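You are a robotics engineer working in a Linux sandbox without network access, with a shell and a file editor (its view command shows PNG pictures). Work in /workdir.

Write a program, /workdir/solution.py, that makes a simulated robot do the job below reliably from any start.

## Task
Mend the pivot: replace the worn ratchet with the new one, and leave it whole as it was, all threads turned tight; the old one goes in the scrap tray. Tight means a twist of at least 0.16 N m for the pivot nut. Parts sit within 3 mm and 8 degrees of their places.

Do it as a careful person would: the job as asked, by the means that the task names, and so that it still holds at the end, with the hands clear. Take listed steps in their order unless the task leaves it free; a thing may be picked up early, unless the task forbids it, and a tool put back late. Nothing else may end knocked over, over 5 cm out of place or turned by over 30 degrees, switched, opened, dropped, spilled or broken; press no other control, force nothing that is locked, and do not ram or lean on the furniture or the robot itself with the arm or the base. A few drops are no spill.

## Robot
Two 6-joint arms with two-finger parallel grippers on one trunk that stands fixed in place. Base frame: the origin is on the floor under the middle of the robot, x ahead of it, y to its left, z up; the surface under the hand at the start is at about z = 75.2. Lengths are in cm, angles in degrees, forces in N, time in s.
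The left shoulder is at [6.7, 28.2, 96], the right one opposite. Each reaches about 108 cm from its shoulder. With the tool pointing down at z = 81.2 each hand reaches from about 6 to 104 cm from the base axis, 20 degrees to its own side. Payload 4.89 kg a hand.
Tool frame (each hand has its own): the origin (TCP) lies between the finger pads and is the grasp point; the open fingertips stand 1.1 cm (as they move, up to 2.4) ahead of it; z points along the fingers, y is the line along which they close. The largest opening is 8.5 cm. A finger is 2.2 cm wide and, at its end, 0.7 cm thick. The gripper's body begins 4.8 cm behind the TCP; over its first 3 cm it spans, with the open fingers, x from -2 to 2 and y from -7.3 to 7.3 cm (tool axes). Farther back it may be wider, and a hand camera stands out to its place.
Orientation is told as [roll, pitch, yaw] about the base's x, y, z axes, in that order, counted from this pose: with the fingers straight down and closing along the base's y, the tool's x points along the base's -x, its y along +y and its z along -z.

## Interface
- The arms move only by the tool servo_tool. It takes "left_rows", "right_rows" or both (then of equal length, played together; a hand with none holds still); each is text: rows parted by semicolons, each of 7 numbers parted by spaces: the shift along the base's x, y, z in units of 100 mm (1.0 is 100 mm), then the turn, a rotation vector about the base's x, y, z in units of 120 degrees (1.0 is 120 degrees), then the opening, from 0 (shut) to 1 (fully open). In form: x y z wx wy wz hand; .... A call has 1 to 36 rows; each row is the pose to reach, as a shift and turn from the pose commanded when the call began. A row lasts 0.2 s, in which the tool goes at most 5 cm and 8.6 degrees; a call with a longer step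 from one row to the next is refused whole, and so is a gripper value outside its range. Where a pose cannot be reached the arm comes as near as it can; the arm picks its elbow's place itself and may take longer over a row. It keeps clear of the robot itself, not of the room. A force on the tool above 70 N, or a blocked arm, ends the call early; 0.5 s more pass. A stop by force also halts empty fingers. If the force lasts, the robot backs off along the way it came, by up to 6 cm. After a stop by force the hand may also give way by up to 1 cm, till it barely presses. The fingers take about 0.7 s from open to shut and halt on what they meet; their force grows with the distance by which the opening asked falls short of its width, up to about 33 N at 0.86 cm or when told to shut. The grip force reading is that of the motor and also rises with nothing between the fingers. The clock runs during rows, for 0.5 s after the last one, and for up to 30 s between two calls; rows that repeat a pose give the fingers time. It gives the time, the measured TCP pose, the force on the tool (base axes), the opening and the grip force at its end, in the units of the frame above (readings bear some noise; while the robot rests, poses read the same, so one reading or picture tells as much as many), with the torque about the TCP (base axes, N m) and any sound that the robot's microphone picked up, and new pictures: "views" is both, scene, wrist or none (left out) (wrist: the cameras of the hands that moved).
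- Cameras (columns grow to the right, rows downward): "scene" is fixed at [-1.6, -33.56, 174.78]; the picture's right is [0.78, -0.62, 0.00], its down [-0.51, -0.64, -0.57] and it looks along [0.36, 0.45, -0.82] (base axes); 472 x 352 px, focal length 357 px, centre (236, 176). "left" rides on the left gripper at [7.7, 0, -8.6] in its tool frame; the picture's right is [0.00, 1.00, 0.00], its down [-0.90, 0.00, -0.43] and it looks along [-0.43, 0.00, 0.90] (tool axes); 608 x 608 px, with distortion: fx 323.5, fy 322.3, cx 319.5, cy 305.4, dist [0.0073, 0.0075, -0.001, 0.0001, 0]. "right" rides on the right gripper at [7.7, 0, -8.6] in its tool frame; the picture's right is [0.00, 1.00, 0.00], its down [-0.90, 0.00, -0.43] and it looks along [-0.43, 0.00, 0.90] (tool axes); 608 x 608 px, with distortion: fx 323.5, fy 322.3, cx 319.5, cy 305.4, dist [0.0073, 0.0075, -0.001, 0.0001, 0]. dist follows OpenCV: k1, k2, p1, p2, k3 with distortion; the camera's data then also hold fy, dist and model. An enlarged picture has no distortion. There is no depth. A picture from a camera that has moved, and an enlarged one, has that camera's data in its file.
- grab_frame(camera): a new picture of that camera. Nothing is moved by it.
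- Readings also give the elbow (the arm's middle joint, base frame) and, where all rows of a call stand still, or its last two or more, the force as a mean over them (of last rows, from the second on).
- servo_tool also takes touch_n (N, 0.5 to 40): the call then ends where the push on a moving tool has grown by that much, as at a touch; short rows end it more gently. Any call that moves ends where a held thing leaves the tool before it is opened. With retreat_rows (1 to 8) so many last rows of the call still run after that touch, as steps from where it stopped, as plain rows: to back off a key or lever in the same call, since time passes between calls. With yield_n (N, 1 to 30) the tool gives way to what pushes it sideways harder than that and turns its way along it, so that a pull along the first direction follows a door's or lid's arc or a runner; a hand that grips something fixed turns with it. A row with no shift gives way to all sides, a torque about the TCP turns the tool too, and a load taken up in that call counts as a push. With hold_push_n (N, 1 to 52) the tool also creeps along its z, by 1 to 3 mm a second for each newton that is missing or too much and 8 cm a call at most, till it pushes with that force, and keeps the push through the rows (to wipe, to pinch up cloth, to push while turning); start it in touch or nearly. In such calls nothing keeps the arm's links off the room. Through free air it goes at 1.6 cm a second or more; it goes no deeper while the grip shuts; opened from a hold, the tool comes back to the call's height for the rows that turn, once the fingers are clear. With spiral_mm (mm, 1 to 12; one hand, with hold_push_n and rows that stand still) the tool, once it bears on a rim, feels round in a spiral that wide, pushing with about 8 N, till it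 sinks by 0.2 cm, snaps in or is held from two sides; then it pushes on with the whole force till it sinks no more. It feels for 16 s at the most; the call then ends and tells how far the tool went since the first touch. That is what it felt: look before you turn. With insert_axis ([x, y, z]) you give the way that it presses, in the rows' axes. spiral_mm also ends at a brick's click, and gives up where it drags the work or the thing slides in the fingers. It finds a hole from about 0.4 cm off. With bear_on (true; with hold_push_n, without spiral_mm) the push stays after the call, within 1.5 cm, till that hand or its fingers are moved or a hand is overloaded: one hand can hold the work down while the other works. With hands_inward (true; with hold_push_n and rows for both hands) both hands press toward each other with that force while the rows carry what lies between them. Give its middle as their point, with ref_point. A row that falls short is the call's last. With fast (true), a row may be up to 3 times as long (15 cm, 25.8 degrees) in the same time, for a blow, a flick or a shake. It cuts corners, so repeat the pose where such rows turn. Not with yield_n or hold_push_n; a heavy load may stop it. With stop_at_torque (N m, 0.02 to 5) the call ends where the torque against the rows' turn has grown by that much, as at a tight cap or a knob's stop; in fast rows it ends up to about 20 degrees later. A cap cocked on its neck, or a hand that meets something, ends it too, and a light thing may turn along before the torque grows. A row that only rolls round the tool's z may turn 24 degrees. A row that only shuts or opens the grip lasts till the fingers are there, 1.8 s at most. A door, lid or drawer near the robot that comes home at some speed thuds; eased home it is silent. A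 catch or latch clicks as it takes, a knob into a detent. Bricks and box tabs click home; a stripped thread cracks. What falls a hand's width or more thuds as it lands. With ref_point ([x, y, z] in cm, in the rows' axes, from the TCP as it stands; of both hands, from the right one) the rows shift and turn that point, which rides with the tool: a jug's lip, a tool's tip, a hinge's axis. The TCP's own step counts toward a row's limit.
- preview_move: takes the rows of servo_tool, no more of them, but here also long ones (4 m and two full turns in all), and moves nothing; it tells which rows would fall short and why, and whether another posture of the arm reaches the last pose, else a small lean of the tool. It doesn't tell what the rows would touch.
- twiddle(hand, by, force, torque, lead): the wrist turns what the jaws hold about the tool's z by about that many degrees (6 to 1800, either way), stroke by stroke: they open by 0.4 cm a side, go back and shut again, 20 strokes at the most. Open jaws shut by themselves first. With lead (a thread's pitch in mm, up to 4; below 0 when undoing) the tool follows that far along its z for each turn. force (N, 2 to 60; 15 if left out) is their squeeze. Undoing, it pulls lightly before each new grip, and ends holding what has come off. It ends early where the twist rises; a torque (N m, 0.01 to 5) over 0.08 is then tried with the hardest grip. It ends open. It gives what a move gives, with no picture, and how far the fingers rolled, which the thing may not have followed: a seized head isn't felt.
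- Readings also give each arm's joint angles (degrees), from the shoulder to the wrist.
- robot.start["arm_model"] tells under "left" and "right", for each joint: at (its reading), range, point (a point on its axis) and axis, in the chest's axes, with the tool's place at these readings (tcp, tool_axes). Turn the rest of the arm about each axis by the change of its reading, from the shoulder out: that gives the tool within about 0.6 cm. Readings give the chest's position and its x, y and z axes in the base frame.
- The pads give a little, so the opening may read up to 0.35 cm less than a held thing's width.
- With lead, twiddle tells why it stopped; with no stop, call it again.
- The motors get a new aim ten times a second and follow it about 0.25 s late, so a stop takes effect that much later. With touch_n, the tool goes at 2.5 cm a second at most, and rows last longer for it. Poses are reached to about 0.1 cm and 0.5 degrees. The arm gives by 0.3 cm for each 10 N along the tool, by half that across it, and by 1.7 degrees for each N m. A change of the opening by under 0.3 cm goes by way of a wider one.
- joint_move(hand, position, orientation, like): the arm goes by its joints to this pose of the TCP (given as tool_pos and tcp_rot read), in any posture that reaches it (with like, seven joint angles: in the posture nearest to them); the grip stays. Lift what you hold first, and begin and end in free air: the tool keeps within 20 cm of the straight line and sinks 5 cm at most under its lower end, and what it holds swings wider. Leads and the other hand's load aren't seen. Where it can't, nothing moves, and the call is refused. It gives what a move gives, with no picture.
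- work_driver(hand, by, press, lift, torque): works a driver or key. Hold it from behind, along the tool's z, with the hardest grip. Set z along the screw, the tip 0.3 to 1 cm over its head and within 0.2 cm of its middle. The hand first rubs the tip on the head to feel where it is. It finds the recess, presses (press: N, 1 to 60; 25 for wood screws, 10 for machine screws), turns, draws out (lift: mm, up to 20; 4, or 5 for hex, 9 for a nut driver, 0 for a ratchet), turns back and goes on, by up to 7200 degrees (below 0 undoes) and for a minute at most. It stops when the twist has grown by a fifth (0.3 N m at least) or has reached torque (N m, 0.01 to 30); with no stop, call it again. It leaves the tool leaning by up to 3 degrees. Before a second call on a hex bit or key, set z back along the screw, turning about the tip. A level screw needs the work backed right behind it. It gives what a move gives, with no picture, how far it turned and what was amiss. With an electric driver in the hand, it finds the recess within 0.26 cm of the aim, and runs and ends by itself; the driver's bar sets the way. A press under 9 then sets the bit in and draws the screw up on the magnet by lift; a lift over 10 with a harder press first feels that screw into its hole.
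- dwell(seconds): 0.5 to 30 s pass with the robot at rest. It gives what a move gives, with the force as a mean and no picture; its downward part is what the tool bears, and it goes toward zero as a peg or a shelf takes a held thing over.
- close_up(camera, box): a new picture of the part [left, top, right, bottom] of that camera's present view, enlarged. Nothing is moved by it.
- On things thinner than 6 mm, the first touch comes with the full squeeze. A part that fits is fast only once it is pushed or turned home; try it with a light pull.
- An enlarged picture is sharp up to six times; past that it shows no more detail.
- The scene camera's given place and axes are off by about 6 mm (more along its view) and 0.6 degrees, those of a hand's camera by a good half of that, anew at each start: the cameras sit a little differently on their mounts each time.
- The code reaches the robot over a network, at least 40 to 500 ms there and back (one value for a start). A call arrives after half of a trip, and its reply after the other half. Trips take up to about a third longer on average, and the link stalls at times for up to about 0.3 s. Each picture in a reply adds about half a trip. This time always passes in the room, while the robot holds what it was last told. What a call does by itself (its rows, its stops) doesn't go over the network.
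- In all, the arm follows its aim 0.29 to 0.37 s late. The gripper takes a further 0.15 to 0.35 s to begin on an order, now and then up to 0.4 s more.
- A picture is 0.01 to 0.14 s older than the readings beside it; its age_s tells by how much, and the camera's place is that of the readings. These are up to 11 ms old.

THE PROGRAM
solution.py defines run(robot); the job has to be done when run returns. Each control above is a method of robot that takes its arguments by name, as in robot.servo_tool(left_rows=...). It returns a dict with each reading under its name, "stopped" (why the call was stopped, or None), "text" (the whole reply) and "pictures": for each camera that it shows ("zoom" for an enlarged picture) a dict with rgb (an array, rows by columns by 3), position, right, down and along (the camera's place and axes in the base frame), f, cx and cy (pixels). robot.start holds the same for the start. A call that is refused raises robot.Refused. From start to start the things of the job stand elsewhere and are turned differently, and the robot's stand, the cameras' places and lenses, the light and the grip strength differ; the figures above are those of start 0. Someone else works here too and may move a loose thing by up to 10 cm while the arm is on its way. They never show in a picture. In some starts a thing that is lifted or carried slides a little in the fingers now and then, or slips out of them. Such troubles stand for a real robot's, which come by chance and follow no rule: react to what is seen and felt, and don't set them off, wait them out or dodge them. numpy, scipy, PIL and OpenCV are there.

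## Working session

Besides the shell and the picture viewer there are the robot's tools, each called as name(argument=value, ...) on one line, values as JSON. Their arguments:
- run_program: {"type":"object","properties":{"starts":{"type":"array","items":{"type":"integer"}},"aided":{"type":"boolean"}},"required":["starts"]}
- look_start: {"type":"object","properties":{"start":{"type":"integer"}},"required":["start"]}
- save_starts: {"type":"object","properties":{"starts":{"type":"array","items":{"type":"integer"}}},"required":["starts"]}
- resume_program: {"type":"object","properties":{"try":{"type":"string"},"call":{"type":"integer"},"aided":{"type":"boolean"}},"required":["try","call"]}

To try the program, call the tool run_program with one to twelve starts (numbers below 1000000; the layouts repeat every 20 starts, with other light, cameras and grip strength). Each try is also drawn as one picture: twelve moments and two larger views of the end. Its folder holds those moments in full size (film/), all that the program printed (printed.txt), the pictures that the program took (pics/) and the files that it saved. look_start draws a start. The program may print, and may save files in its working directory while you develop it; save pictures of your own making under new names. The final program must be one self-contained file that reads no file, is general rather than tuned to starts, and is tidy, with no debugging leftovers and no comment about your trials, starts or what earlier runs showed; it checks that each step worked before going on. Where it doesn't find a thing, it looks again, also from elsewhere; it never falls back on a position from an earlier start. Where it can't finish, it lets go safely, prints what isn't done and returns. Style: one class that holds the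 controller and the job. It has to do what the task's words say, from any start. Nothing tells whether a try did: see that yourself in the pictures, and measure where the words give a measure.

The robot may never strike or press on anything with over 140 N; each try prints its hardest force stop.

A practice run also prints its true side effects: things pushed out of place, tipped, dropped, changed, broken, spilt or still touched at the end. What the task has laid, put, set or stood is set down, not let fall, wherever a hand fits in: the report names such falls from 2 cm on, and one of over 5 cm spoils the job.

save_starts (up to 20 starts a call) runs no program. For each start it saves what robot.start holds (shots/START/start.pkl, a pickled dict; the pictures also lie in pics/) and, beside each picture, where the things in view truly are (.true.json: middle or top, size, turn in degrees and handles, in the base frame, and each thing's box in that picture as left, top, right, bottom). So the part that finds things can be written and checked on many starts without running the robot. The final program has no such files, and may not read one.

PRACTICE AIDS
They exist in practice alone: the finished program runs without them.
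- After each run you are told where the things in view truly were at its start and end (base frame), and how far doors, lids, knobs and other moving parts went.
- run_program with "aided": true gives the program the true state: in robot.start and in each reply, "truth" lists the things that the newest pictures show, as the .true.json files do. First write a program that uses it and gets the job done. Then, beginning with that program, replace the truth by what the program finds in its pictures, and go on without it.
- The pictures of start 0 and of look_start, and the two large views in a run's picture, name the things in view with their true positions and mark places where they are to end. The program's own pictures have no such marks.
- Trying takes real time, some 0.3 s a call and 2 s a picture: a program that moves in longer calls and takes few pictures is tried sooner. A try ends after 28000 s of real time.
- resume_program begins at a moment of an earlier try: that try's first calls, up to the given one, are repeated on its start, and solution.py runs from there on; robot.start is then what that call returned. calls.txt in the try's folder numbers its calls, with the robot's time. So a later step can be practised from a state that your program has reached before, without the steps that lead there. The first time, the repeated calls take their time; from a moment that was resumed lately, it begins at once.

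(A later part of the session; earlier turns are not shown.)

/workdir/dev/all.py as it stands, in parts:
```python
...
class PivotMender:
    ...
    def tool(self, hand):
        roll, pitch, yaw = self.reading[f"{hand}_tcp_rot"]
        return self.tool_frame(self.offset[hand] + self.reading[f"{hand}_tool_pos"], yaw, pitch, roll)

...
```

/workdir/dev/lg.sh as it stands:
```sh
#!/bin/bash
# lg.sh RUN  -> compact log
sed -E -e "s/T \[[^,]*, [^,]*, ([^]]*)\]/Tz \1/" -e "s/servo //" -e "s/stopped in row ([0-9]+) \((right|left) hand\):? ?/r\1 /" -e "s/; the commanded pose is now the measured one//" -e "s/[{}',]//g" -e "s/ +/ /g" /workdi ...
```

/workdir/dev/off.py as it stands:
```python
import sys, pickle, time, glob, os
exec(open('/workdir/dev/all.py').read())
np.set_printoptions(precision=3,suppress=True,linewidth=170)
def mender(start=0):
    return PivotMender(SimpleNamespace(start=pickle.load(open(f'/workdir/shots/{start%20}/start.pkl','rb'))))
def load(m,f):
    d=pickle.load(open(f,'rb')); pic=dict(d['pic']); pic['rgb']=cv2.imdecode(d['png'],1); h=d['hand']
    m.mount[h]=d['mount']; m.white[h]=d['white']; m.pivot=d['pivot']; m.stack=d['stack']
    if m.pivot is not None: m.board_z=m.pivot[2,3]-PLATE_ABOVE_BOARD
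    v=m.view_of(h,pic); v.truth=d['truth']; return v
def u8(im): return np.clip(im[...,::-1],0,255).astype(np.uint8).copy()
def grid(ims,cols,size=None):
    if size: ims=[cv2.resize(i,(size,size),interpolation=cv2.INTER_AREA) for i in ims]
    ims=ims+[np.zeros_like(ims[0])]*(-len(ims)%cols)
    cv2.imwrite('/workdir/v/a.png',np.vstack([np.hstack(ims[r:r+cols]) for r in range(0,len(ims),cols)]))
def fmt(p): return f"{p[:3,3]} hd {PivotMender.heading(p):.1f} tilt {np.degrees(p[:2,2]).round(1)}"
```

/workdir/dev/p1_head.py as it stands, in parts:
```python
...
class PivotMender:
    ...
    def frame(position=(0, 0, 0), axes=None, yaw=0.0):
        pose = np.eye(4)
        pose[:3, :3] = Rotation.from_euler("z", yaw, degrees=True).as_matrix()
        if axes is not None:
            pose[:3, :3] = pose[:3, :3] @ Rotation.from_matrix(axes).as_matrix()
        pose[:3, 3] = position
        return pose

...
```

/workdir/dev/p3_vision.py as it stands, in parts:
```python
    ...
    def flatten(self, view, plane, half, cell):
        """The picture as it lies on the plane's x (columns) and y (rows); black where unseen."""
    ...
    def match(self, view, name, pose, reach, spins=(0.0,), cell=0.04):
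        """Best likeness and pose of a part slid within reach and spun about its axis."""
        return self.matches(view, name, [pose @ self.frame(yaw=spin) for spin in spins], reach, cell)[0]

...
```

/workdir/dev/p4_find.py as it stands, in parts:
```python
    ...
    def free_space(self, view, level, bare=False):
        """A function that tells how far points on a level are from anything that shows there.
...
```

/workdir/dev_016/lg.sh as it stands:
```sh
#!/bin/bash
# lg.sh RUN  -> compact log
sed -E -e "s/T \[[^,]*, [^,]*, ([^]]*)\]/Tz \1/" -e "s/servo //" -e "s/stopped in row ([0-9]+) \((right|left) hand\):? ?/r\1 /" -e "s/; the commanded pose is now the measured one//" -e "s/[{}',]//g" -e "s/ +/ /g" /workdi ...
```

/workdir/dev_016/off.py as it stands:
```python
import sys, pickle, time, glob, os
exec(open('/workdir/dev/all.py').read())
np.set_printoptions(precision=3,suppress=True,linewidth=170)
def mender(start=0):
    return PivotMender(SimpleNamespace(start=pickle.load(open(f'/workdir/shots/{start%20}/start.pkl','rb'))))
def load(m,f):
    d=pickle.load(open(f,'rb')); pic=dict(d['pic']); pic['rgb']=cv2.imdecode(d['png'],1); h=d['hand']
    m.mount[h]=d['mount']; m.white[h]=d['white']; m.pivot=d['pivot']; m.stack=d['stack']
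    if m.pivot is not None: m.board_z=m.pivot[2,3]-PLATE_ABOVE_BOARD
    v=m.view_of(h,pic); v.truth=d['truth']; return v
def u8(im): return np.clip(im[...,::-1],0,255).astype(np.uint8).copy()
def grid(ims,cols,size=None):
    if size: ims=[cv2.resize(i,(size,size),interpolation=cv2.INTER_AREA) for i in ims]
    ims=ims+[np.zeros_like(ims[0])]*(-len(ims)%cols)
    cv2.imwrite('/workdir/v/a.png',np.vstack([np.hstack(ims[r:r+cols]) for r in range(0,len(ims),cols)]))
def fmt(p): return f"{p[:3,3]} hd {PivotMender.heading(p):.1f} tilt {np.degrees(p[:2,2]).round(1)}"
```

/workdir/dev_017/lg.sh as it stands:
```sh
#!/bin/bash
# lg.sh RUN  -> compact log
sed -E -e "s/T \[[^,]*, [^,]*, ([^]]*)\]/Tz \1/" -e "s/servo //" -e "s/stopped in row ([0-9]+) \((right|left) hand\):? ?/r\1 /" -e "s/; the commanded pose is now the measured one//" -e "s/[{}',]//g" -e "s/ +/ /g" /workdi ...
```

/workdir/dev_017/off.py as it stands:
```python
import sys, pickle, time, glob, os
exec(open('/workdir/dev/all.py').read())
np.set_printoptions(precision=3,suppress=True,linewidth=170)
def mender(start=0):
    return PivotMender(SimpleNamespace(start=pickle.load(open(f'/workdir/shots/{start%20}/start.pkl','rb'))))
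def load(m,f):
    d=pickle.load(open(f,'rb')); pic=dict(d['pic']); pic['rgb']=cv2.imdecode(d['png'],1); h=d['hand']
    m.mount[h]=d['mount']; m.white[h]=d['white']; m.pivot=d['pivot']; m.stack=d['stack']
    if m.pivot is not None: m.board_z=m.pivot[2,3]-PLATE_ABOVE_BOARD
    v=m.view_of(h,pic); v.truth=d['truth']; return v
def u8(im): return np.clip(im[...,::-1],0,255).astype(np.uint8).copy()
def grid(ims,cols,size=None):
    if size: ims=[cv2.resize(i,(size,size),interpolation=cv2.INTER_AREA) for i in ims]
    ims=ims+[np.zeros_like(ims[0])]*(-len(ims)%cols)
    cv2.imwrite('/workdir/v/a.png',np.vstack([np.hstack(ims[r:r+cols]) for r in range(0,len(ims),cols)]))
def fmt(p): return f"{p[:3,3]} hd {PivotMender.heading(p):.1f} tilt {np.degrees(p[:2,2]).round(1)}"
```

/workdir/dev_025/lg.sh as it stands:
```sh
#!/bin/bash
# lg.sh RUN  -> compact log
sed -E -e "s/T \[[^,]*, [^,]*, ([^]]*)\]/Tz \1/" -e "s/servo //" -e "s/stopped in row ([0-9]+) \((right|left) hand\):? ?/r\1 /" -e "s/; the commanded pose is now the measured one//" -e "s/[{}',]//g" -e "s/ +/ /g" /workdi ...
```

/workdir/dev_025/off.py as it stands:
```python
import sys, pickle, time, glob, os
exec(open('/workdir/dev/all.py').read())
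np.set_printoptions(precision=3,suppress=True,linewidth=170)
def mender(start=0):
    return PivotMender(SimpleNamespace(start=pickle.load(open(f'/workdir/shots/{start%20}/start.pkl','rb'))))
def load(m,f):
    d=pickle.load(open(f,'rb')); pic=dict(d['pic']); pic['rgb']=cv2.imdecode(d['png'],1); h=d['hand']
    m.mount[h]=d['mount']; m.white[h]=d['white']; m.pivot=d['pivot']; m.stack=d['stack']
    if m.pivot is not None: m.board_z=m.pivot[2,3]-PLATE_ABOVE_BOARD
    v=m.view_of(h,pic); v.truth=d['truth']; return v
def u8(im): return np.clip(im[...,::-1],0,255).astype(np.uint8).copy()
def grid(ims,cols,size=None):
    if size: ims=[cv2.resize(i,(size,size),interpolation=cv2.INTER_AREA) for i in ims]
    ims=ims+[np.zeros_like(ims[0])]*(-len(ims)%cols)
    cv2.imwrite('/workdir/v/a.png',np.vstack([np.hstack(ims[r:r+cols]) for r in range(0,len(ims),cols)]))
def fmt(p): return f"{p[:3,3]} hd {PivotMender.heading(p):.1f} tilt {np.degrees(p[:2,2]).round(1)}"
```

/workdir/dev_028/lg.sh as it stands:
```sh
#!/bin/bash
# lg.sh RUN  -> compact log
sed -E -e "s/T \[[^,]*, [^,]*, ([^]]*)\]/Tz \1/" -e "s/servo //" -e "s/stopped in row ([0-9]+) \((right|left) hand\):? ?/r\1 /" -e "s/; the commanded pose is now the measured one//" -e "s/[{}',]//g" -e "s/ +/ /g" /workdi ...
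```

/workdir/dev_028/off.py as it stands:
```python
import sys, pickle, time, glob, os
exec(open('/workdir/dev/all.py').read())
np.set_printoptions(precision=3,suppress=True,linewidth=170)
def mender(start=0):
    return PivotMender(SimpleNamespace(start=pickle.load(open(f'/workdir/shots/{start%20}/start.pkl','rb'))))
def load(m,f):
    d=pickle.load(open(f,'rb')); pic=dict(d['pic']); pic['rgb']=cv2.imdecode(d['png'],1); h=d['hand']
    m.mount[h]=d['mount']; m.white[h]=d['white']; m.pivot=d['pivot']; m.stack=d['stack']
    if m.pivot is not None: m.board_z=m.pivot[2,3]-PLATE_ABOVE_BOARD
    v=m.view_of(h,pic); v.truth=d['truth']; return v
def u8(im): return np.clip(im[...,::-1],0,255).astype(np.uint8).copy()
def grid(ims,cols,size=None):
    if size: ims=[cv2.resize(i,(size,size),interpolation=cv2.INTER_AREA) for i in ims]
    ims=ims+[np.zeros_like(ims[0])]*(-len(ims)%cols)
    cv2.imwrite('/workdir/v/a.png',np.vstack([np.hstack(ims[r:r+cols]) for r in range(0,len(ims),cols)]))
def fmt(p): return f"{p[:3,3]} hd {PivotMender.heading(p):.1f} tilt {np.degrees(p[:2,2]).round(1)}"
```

```bash
cd /workdir; dev/lg.sh 030_start11 200 | awk '/^#222 /,/^#292 /' | cut -c1-200; cat runs/030_start11/printed.txt | tail -20; ls runs/030_start11 | grep -v -E '^(v|o)[0-9]'
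```

```text
#222 t=476 l [48.01 -0.55 105.38] [1.8 0.6 89.0] F [0.3 -0.5 -0.8] Tz 0.01 o 5.11 g 0.1 touch_n: 4.0 
#223 t=478 l [48.0 -0.52 105.41] [1.9 0.4 89.0] F [0.7 0.4 1.0] Tz -0.01 o 4.0 g 38.4 
#224 t=482 l [48.18 -0.5 110.12] [1.9 0.4 89.0] F [-0.1 0.1 0.0] Tz 0.03 o 4.0 g 38.3 touch_n: 8.0 
#225 t=486 l [32.07 15.07 100.48] [0.1 0.2 0.3] F [-0.4 0.5 1.0] Tz 0.01 o 6.49 g 0.0 heard: thud
DROP worn ratchet from [-16. 15. -2.]
Trying again: let go of the worn ratchet on purpose.
#226 t=487 l [31.97 14.86 112.01] [0.0 0.0 0.3] F [0.1 0.5 -0.6] Tz -0.03 o 6.49 g 0.0 
#227 t=491 l [33.09 18.32 111.86] [0.0 -0.4 -90.2] F [0.1 0.1 0.1] Tz 0.02 o 8.46 g 0.0 
 changes v50 v228 [[-15.0 14.0] [-5.0 5.0] [-13.0 -13.0] [17.0 -1.0] [14.0 2.0] [-15.0 22.0] [-1.0 0.0] [-6.0 0.0]]
 guesses v229 ref 50 worn ratchet at [-14.7 14.5 -26.7] 5 cpu 0.8 (truth array([-14.8 14.7 -26.6]) 0)
#230 t=494 l [44.16 18.32 111.81] [-0.1 -0.4 -90.1] F [0.1 -0.3 -0.1] Tz -0.01 o 8.46 g 0.0 
#232 t=496 l [33.13 18.24 111.82] [0.1 -0.3 -90.0] F [0.2 0.2 0.3] Tz 0.05 o 8.46 g 0.1 
 see v[229 231] worn ratchet: match 0.70 support 0.66 [33.304 13.925 76.015] hd -0.0 tilt [-0.8 -3.8] (truth [33.2 14.0 76.5] -149.0 0)
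 see v[229 231] worn ratchet: match 0.62 support 0.66 [33.298 13.924 76.017] hd 103.1 tilt [-0.4 -3.8] (truth [33.2 14.0 76.5] -149.0 0)
 see v[229 231] worn ratchet: match 0.69 support 0.57 [33.172 13.862 76.007] hd 30.6 tilt [10.3 1.4] (truth [33.2 14.0 76.5] -149.0 0)
 see v[229 231] worn ratchet: match 0.67 support 0.66 [33.305 13.924 76.015] hd -154.8 tilt [-0.9 -3.8] (truth [33.2 14.0 76.5] -149.0 0)
 see v[229 231] worn ratchet: match 0.56 support 0.54 [33.235 13.527 76.12 ] hd 84.5 tilt [ 5.6 29.8] (truth [33.2 14.0 76.5] -149.0 0)
 RECOGNISED worn ratchet [33.3 13.9 76.4] lean 4 (truth [33.2 14.0 76.5] 0)
 plan worn ratchet [-14.724 14.603 -27.052] left -91 12 0.0
#233 t=502 l [33.91 16.43 111.97] [0.2 0.0 -0.1] F [-0.6 -0.2 0.1] Tz -0.01 o 8.46 g 0.1 
#235 t=506 l [33.37 16.32 111.93] [-0.1 -12.1 -91.0] F [0.0 0.3 -1.0] Tz -0.01 o 5.88 g 0.0 
#236 t=516 l [33.31 16.48 89.21] [-0.1 -12.1 -90.9] F [0.1 0.3 -1.0] Tz 0.01 o 5.88 g 0.2 touch_n: 8.0 
 see v[237] worn ratchet: match 0.81 support 0.77 [33.231 13.676 75.814] hd 103.1 tilt [-0.1 -0.7] (truth [33.2 14.0 76.5] -149.0 0)
#238 t=520 l [33.11 14.68 82.3] [-0.1 -12.0 -90.9] F [0.4 0.7 -0.1] Tz -0.02 o 4.99 g 0.1 touch_n: 8.0 
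 see v[237 239] worn ratchet: match 0.87 support 0.70 [33.235 13.848 76.091] hd 103.1 tilt [ 0.1 -1.7] (truth [33.2 14.0 76.5] -149.0 0)
#240 t=522 l [33.28 14.37 80.2] [0.3 -11.8 -90.9] F [0.6 -0.6 0.3] Tz 0.0 o 4.99 g 0.0 touch_n: 8.0 
#241 t=523 l [33.27 14.37 80.18] [0.3 -11.8 -90.9] F [-0.2 -0.2 0.6] Tz -0.02 o 4.99 g 0.3 touch_n: 4.0 STOP r2 touch 
Trying again: a finger met something beside the worn ratchet.
#242 t=525 l [33.2 16.23 89.02] [0.3 -11.9 -90.9] F [0.3 -0.1 -0.1] Tz 0.03 o 4.99 g 0.1 
#243 t=527 l [33.24 16.21 111.74] [0.0 -11.6 -90.8] F [-0.4 -0.1 -0.1] Tz -0.01 o 4.99 g 0.1 
#244 t=528 l [33.09 18.47 111.95] [-0.2 -0.2 -89.8] F [0.0 0.5 0.1] Tz 0.02 o 8.51 g 0.0 
 changes v50 v245 [[-15.0 14.0] [-5.0 5.0] [-13.0 -13.0] [17.0 -1.0] [-21.0 11.0] [-21.0 16.0] [17.0 -13.0] [-5.0 0.0]]
 guesses v246 ref 50 worn ratchet at [-14.5 14.4 -26.7] 5 cpu 0.8 (truth array([-14.6 14.6 -26.6]) 0)
#247 t=532 l [44.0 18.46 111.99] [-0.1 0.0 -89.9] F [-0.3 0.3 -0.1] Tz 0.02 o 8.51 g 0.1 
#249 t=534 l [32.97 18.27 111.62] [0.1 0.1 -89.9] F [0.0 -0.4 0.4] Tz 0.01 o 8.51 g 0.1 
 see v[246 248] worn ratchet: match 0.66 support 0.62 [33.497 13.972 76.163] hd 51.9 tilt [ 0.6 -4.6] (truth [33.4 13.9 76.5] -149.0 0)
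 see v[246 248] worn ratchet: match 0.71 support 0.62 [33.502 13.967 76.148] hd -51.0 tilt [ 0. -4.5] (truth [33.4 13.9 76.5] -149.0 0)
 see v[246 248] worn ratchet: match 0.54 support 0.53 [33.46 13.584 76.25 ] hd 118.7 tilt [ 4.6 28.1] (truth [33.4 13.9 76.5] -149.0 0)
 see v[246 248] worn ratchet: match 0.67 support 0.61 [33.507 13.973 76.165] hd -154.0 tilt [-0. -4.6] (truth [33.4 13.9 76.5] -149.0 0)
 see v[246 248] worn ratchet: match 0.57 support 0.53 [33.45 13.574 76.263] hd 84.5 tilt [ 5.5 29.3] (truth [33.4 13.9 76.5] -149.0 0)
 RECOGNISED worn ratchet [33.5 13.9 76.5] lean 5 (truth [33.4 13.9 76.5] 0)
 plan worn ratchet [-14.521 14.646 -26.921] left -1 30 0.0
#250 t=539 l [34.04 16.48 111.93] [0.0 0.0 0.2] F [0.4 0.3 -0.5] Tz 0.02 o 8.51 g 0.1 
#252 t=541 l [27.41 14.17 112.25] [-0.4 -30.0 -0.9] F [-0.5 -0.1 0.4] Tz -0.03 o 5.89 g 0.1 
#253 t=552 l [27.55 14.3 88.3] [0.1 -29.7 -1.1] F [0.5 0.0 1.1] Tz -0.02 o 5.89 g 0.0 touch_n: 8.0 
 see v[254] worn ratchet: match 0.87 support 0.80 [33.769 13.854 75.878] hd -51.1 tilt [ 0. -0.4] (truth [33.4 13.9 76.5] -149.0 0)
#255 t=556 l [31.28 13.9 81.99] [0.1 -29.7 -0.6] F [0.2 -0.3 0.2] Tz -0.01 o 5.0 g 0.0 touch_n: 8.0 
 see v[254 256] worn ratchet: match 0.80 support 0.72 [33.555 13.861 76.07 ] hd -51.1 tilt [ 0.7 -0.3] (truth [33.4 13.9 76.5] -149.0 0)
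#257 t=558 l [32.22 13.94 80.2] [0.1 -29.7 -0.6] F [-0.5 0.3 -0.6] Tz 0.0 o 5.0 g 0.1 touch_n: 8.0 
#258 t=561 l [33.2 13.98 78.61] [0.1 -29.7 -0.6] F [-0.1 0.8 0.1] Tz 0.03 o 5.0 g 0.1 touch_n: 4.0 
#259 t=563 l [33.15 13.95 78.71] [0.0 -29.8 -0.9] F [0.1 0.4 3.7] Tz 0.04 o 4.02 g 38.4 
#260 t=565 l [32.24 14.05 80.13] [0.0 -29.7 -0.9] F [0.2 0.1 0.2] Tz -0.01 o 4.02 g 38.5 touch_n: 8.0 
#261 t=567 l [27.31 14.04 89.07] [0.0 -29.7 -0.9] F [0.3 0.9 0.6] Tz -0.01 o 4.02 g 38.1 
#262 t=570 l [27.22 14.15 111.9] [0.0 -29.7 -0.9] F [-0.4 0.1 -0.6] Tz 0.0 o 3.83 g 34.8 
#263 t=571 l [27.18 14.11 111.9] [-0.4 0.1 -0.9] F [-0.2 -0.1 0.0] Tz 0.0 o 3.83 g 34.9 
#264 t=575 l [50.07 19.46 111.9] [0.0 -0.2 0.0] F [0.0 -0.1 0.4] Tz 0.01 o 3.83 g 34.1 
#265 t=576 l [50.06 19.45 111.89] [0.0 -0.2 0.0] F [-1.1 0.8 -0.4] Tz 0.01 o 3.83 g 34.7 
Trying again: there is no free place for the worn ratchet.
#267 t=586 l [33.78 16.4 111.87] [0.0 -0.3 0.0] F [-0.8 0.3 0.0] Tz 0.02 o 6.36 g 0.0 heard: thud
DROP worn ratchet from [-14. 17. 6.]
Trying again: let go of the worn ratchet on purpose.
#268 t=589 l [33.1 18.42 111.91] [-0.1 0.4 -90.1] F [0.2 0.4 -0.5] Tz -0.01 o 8.52 g 0.0 
 changes v50 v269 [[-17.0 17.0] [-13.0 -13.0] [-21.0 11.0] [17.0 -13.0] [17.0 -2.0] [0.0 22.0] [17.0 36.0]]
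 guesses v270 ref 50 worn ratchet at [-17.1 16.6 -26.7] 5 cpu 1.1 (truth array([-17.2 16.8 -26.6]) 0)
#271 t=593 l [44.16 18.34 111.81] [-0.1 0.4 -90.0] F [-0.5 0.4 -0.3] Tz 0.02 o 8.52 g 0.0 
#273 t=595 l [33.02 18.43 111.9] [0.1 0.4 -90.0] F [-0.7 -1.2 -0.3] Tz 0.0 o 8.52 g 0.0 
 see v[270 272] worn ratchet: match 0.71 support 0.60 [30.906 16.064 76.063] hd 52.6 tilt [-3.3 -2. ] (truth [30.8 16.1 76.5] -126.0 0)
 see v[270 272] worn ratchet: match 0.71 support 0.56 [30.853 16.08 76.057] hd -50.9 tilt [ 1.8 -4.6] (truth [30.8 16.1 76.5] -126.0 0)
 see v[270 272] worn ratchet: match 0.72 support 0.58 [30.883 16.073 76.043] hd -154.8 tilt [-1.2 -3.8] (truth [30.8 16.1 76.5] -126.0 0)
 see v[270 272] worn ratchet: match 0.70 support 0.56 [30.846 16.084 76.054] hd 0.5 tilt [ 2.3 -4.9] (truth [30.8 16.1 76.5] -126.0 0)
 see v[270 272] worn ratchet: match 0.58 support 0.54 [30.783 15.696 76.254] hd 84.3 tilt [ 8.5 30. ] (truth [30.8 16.1 76.5] -126.0 0)
 RECOGNISED worn ratchet [30.9 16.1 76.4] lean 4 (truth [30.8 16.1 76.5] 0)
 plan worn ratchet [-17.117 16.743 -27.005] left -1 0 0.0
#274 t=600 l [34.07 16.4 112.06] [0.2 0.1 0.2] F [0.1 -0.1 0.2] Tz -0.01 o 8.52 g 0.0 
#276 t=602 l [30.95 16.23 111.94] [0.1 0.1 -1.1] F [0.3 -0.7 -0.5] Tz 0.01 o 5.9 g 0.1 
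#277 t=612 l [30.78 16.11 89.29] [0.1 0.1 -1.1] F [-0.5 0.1 1.0] Tz 0.02 o 5.9 g 0.0 touch_n: 8.0 
 see v[278] worn ratchet: match 0.84 support 0.77 [31.015 15.983 75.69 ] hd 52.6 tilt [-1.3 -0.7] (truth [30.8 16.1 76.5] -126.0 0)
#279 t=616 l [31.1 16.05 82.22] [0.1 0.1 -0.6] F [0.1 0.7 1.1] Tz -0.04 o 4.92 g 0.0 touch_n: 8.0 
 see v[278 280] worn ratchet: match 0.85 support 0.67 [30.865 15.977 76.035] hd 52.6 tilt [ 1.5 -0.4] (truth [30.8 16.1 76.5] -126.0 0)
#281 t=618 l [30.85 16.18 79.97] [0.1 0.1 -0.6] F [0.3 -0.6 0.0] Tz -0.03 o 4.92 g 0.1 touch_n: 8.0 
#282 t=621 l [30.82 15.97 78.46] [-0.2 0.0 -1.1] F [-0.3 0.0 0.0] Tz 0.0 o 4.92 g 0.0 touch_n: 4.0 
#283 t=623 l [30.82 15.97 78.48] [-0.3 -0.1 -0.8] F [0.2 0.3 -0.3] Tz 0.01 o 3.99 g 38.3 
#284 t=625 l [30.91 16.03 80.18] [-0.3 -0.1 -0.8] F [-0.8 -0.2 0.4] Tz -0.02 o 3.99 g 38.5 touch_n: 8.0 
#285 t=627 l [32.19 14.87 82.71] [0.1 0.0 0.2] F [-0.3 0.8 0.3] Tz -0.04 o 3.99 g 38.0 touch_n: 8.0 
#286 t=629 l [32.35 14.87 80.0] [0.1 0.1 0.2] F [0.9 0.1 0.4] Tz -0.02 o 3.99 g 38.2 touch_n: 3.0 
#287 t=632 l [32.32 14.75 78.5] [0.1 0.1 0.2] F [-0.2 -0.3 0.6] Tz 0.02 o 3.99 g 38.3 touch_n: 3.0 STOP r11 touch 
#288 t=634 l [32.32 14.74 78.5] [0.1 0.1 0.2] F [0.4 0.1 0.9] Tz 0.01 o 5.04 g 0.2 
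#289 t=635 l [32.23 14.81 82.59] [0.0 -0.1 0.2] F [0.1 0.1 -0.5] Tz -0.03 o 5.04 g 0.1 
 see v[290] worn ratchet: match 0.88 support 0.75 [32.495 14.594 75.868] hd 53.6 tilt [-0.1 0. ] (truth [32.3 14.7 76.5] -126.0 0)
#291 t=639 l [32.08 14.86 111.85] [0.0 -0.1 0.2] F [-0.8 0.1 0.6] Tz 0.03 o 5.04 g 0.1 
#292 t=640 l [33.85 16.59 112.09] [-0.1 0.0 0.2] F [-1.1 0.3 0.1] Tz -0.01 o 5.04 g 0.0 
real 4357.3074679374695 clock 2488.7 calls 763
calls.txt
film
film.png
log.txt
pics
printed.txt
solution.py
state022.pkl
state041.pkl
state069.pkl
state075.pkl
state143.pkl
state161.pkl
state176.pkl
state214.pkl
state293.pkl
state315.pkl
state336.pkl
state667.pkl
state688.pkl
state761.pkl
```

```bash
cd /workdir; dev/lg.sh 030_start4 200 | awk '/^#197 /,0' | grep -E 'plan|RECOG|Trying|STOP|Runtime' | cut -c1-170 | head -60; echo; dev/lg.sh 030_start8 200 | awk '/^#430 /,0' | grep -E 'plan|RECOG|Trying|STOP|Runtime' | cut -c1-170 | head -60
```

```text
Trying again: let go of the worn ratchet on purpose.
 RECOGNISED worn ratchet [33.4 21.7 76.4] lean 4 (truth [33.4 21.7 76.5] 0)
 plan worn ratchet [-14.358 17.083 -26.981] left -65 0 0.0
#211 t=513 l [33.49 21.56 80.69] [-0.1 0.0 -64.9] F [0.4 -0.5 1.0] Tz 0.0 o 4.92 g 0.1 touch_n: 8.0 STOP r3 touch 
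Trying again: a finger met something beside the worn ratchet.
 RECOGNISED worn ratchet [33.4 21.7 76.4] lean 4 (truth [33.4 21.7 76.5] 0)
 plan worn ratchet [-14.352 17.082 -26.983] left -90 0 0.0
#226 t=551 l [33.51 21.58 80.64] [0.3 0.1 -90.4] F [-0.4 0.9 1.0] Tz -0.01 o 4.99 g 0.3 touch_n: 8.0 STOP r3 touch 
Trying again: a finger met something beside the worn ratchet.
 RECOGNISED worn ratchet [33.4 21.7 76.5] lean 4 (truth [33.4 21.7 76.5] 0)
 plan worn ratchet [-14.344 17.059 -26.976] left -30 0 -0.7
#241 t=588 l [32.99 22.01 80.67] [-0.1 0.1 -29.6] F [0.6 -1.6 2.5] Tz 0.03 o 4.94 g 0.1 touch_n: 8.0 STOP r3 touch 
Trying again: a finger met something beside the worn ratchet.
 RECOGNISED worn ratchet [33.4 21.7 76.4] lean 4 (truth [33.5 21.7 76.5] 0)
 plan worn ratchet [-14.33 17.064 -27.042] left 60 -30 0.0
#256 t=628 l [34.42 23.22 80.79] [-0.1 29.9 60.3] F [-0.5 -1.4 -0.2] Tz 0.0 o 4.92 g 0.1 touch_n: 8.0 STOP r3 touch 
Trying again: a finger met something beside the worn ratchet.
 RECOGNISED worn ratchet [33.3 21.7 76.4] lean 4 (truth [33.3 21.7 76.5] 0)
 plan worn ratchet [-14.516 17.083 -27.079] left 0 12 -0.7
#273 t=671 l [32.11 21.63 80.2] [0.1 -11.8 0.2] F [0.2 0.8 0.9] Tz -0.03 o 4.93 g 0.5 touch_n: 4.0 STOP r3 touch 
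Trying again: a finger met something beside the worn ratchet.
 RECOGNISED worn ratchet [33.3 21.7 76.5] lean 4 (truth [33.3 21.7 76.5] 0)
 plan worn ratchet [-14.508 17.105 -26.899] left -105 36 0.0
#289 t=714 l [33.87 23.63 80.91] [0.1 -36.1 -104.7] F [-0.7 0.4 1.3] Tz -0.03 o 4.93 g 0.2 touch_n: 8.0 STOP r3 touch 
Trying again: a finger met something beside the worn ratchet.
 RECOGNISED worn ratchet [33.3 21.8 76.7] lean 5 (truth [33.3 21.7 76.5] 0)
 plan worn ratchet [-14.508 17.153 -26.758] left -30 12 0.7
#305 t=753 l [33.49 21.52 80.4] [0.1 -11.8 -29.9] F [0.1 0.1 1.0] Tz -0.01 o 5.03 g 0.1 touch_n: 8.0 STOP r3 touch 
Trying again: a finger met something beside the worn ratchet.
 RECOGNISED worn ratchet [33.3 21.7 76.4] lean 4 (truth [33.3 21.7 76.5] 0)
 plan worn ratchet [-14.501 17.063 -26.998] right 90 -36 0.0
Trying again: the right hand cannot go that way.
 RECOGNISED worn ratchet [33.3 21.7 76.4] lean 5 (truth [33.3 21.7 76.5] 0)
 plan worn ratchet [-14.494 17.096 -26.985] left 30 -36 0.0
#332 t=822 l [35.24 22.84 80.92] [0.1 35.8 30.3] F [-0.9 -0.4 1.6] Tz 0.02 o 5.04 g 0.0 touch_n: 8.0 STOP r3 touch 
 raise RuntimeError(f"a finger met something beside the name")
RuntimeError: a finger met something beside the worn ratchet

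Trying again: let go of the worn ratchet on purpose.
 RECOGNISED worn ratchet [38.8 17.7 76.2] lean 5 (truth [38.9 17.8 76.1] 180)
 plan worn ratchet [ -9.038 13.71 -27.291] left -91 30 0.0
#450 t=1794 l [38.91 18.29 78.56] [-0.1 -29.9 -90.6] F [0.0 0.2 0.5] Tz -0.02 o 4.91 g 0.1 touch_n: 4.0 STOP r9 touch 
Trying again: a finger met something beside the worn ratchet.
 RECOGNISED worn ratchet [38.8 17.7 76.1] lean 5 (truth [38.9 17.8 76.1] 180)
 plan worn ratchet [ -9.042 13.707 -27.315] left -61 22 -0.7
#466 t=1837 l [38.13 19.2 80.24] [-0.1 -21.4 -60.3] F [0.2 0.3 -0.6] Tz 0.03 o 4.92 g 0.0 touch_n: 8.0 STOP r3 touch 
Trying again: a finger met something beside the worn ratchet.
 RECOGNISED worn ratchet [38.9 17.7 76.2] lean 5 (truth [39.0 17.8 76.1] 180)
 plan worn ratchet [ -8.97 13.745 -27.242] left -106 30 -0.7
#482 t=1882 l [39.75 20.36 80.91] [-0.1 -30.0 -105.6] F [0.8 -0.7 2.7] Tz 0.02 o 4.91 g 0.0 touch_n: 8.0 STOP r4 touch 
Trying again: a finger met something beside the worn ratchet.
 RECOGNISED worn ratchet [38.9 17.7 76.2] lean 5 (truth [39.0 17.8 76.1] 180)
 plan worn ratchet [ -8.978 13.746 -27.256] left -61 30 0.7
#499 t=1930 l [39.09 17.77 78.78] [0.0 -29.8 -60.4] F [1.4 1.0 0.7] Tz -0.02 o 4.92 g 0.2 touch_n: 4.0 STOP r9 touch 
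Trying again: a finger met something beside the worn ratchet.
 RECOGNISED worn ratchet [39.6 17.6 76.1] lean 4 (truth [39.7 17.7 76.1] 180)
 plan worn ratchet [ -8.224 13.612 -27.313] left -106 36 0.7
#515 t=1976 l [40.18 19.3 80.91] [-0.1 -36.0 -105.5] F [0.3 -0.7 2.2] Tz -0.02 o 4.94 g 0.1 touch_n: 8.0 STOP r3 touch 
Trying again: a finger met something beside the worn ratchet.
 RECOGNISED worn ratchet [39.6 17.6 76.1] lean 4 (truth [39.7 17.7 76.1] 180)
 plan worn ratchet [ -8.261 13.606 -27.304] left -46 22 0.0
#531 t=2020 l [39.14 18.44 80.44] [-0.2 -21.7 -45.4] F [1.0 0.5 0.0] Tz 0.01 o 4.95 g 0.0 touch_n: 8.0 STOP r3 touch 
Trying again: a finger met something beside the worn ratchet.
 RECOGNISED worn ratchet [40.1 17.7 76. ] lean 4 (truth [40.2 17.8 76.1] 180)
 plan worn ratchet [ -7.808 13.694 -27.423] left -76 36 0.0
#548 t=2069 l [40.08 18.42 78.54] [-0.1 -35.8 -75.6] F [-0.1 -0.8 -0.3] Tz -0.01 o 4.91 g 0.2 touch_n: 4.0 STOP r8 touch 
Trying again: a finger met something beside the worn ratchet.
 RECOGNISED worn ratchet [40.1 17.7 76.1] lean 5 (truth [40.2 17.8 76.1] 180)
 plan worn ratchet [ -7.776 13.682 -27.329] left -46 22 -0.7
#564 t=2116 l [38.92 18.93 80.14] [0.0 -21.9 -45.3] F [0.2 0.2 1.0] Tz 0.0 o 5.02 g 0.1 touch_n: 8.0 STOP r3 touch 
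Trying again: a finger met something beside the worn ratchet.
 RECOGNISED worn ratchet [40. 17.7 76.2] lean 5 (truth [40.2 17.8 76.1] 180)
 plan worn ratchet [ -7.831 13.733 -27.196] left -106 30 -0.7
#580 t=2166 l [40.83 19.81 80.23] [-0.1 -29.8 -105.5] F [0.9 0.4 3.1] Tz -0.03 o 4.95 g 0.1 touch_n: 8.0 STOP r3 touch 
Trying again: a finger met something beside the worn ratchet.
 RECOGNISED worn ratchet [40.1 17.6 76. ] lean 11 (truth [40.2 17.8 76.1] 180)
 plan worn ratchet [ -7.7 13.565 -27.414] left -76 22 -0.7
#595 t=2214 l [39.99 18.76 78.5] [-0.3 -21.8 -75.1] F [-0.1 -0.7 -0.5] Tz -0.02 o 5.04 g 0.0 touch_n: 4.0 STOP r8 touch 
Trying again: a finger met something beside the worn ratchet.
 RECOGNISED worn ratchet [40.1 17.7 76.1] lean 4 (truth [40.2 17.8 76.1] 180)
 plan worn ratchet [ -7.806 13.692 -27.388] left -106 36 0.7
#611 t=2262 l [40.62 19.26 80.83] [0.0 -35.9 -105.7] F [0.4 -0.7 1.2] Tz -0.02 o 4.92 g 0.0 touch_n: 8.0 STOP r3 touch 
 raise RuntimeError(f"a finger met something beside the name")
RuntimeError: a finger met something beside the worn ratchet
```

```bash
cd /workdir; cat > dev/t23.py <<'E'
exec(open('/workdir/dev/off.py').read())
ims=[]
for s,n in ((11,266),(7,None)):
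    m=mender(s)
    fs=sorted(glob.glob(f'runs/030_start{s}/v*.pkl'))
    if n is None:
        L=open(f'runs/030_start{s}/log.txt').read().split('\n')
        i=[k for k,l in enumerate(L) if 'no free place' in l][0]
        import re
        n=int(re.match(r'#(\d+)',[l for l in L[:i] if l.startswith('#')][-1])[1])+1
    v=load(m,f'runs/030_start{s}/v{n:03d}.pkl'); ims.append(u8(v.image))
    gap=m.free_space(v,m.board_z,bare=True)
    mid=np.append(v.tool[:2,3],m.board_z)
    flat=m.flatten(v,m.frame(mid),40,0.2); x,y=np.meshgrid(np.arange(-200,201)*.2,np.arange(-200,201)*.2)
    g=gap(np.stack([x+mid[0],y+mid[1]],-1))
    im=u8(flat); im[g>0.5]=(0.6*im[g>0.5]+[0,100,0]).astype(np.uint8)
    cv2.rectangle(im,(100,160),(245,240),(0,0,255),1)
    ims.append(cv2.resize(im,(608,608)))
grid(ims,2)
E
python3 dev/t23.py
```

```text
(no output)
```

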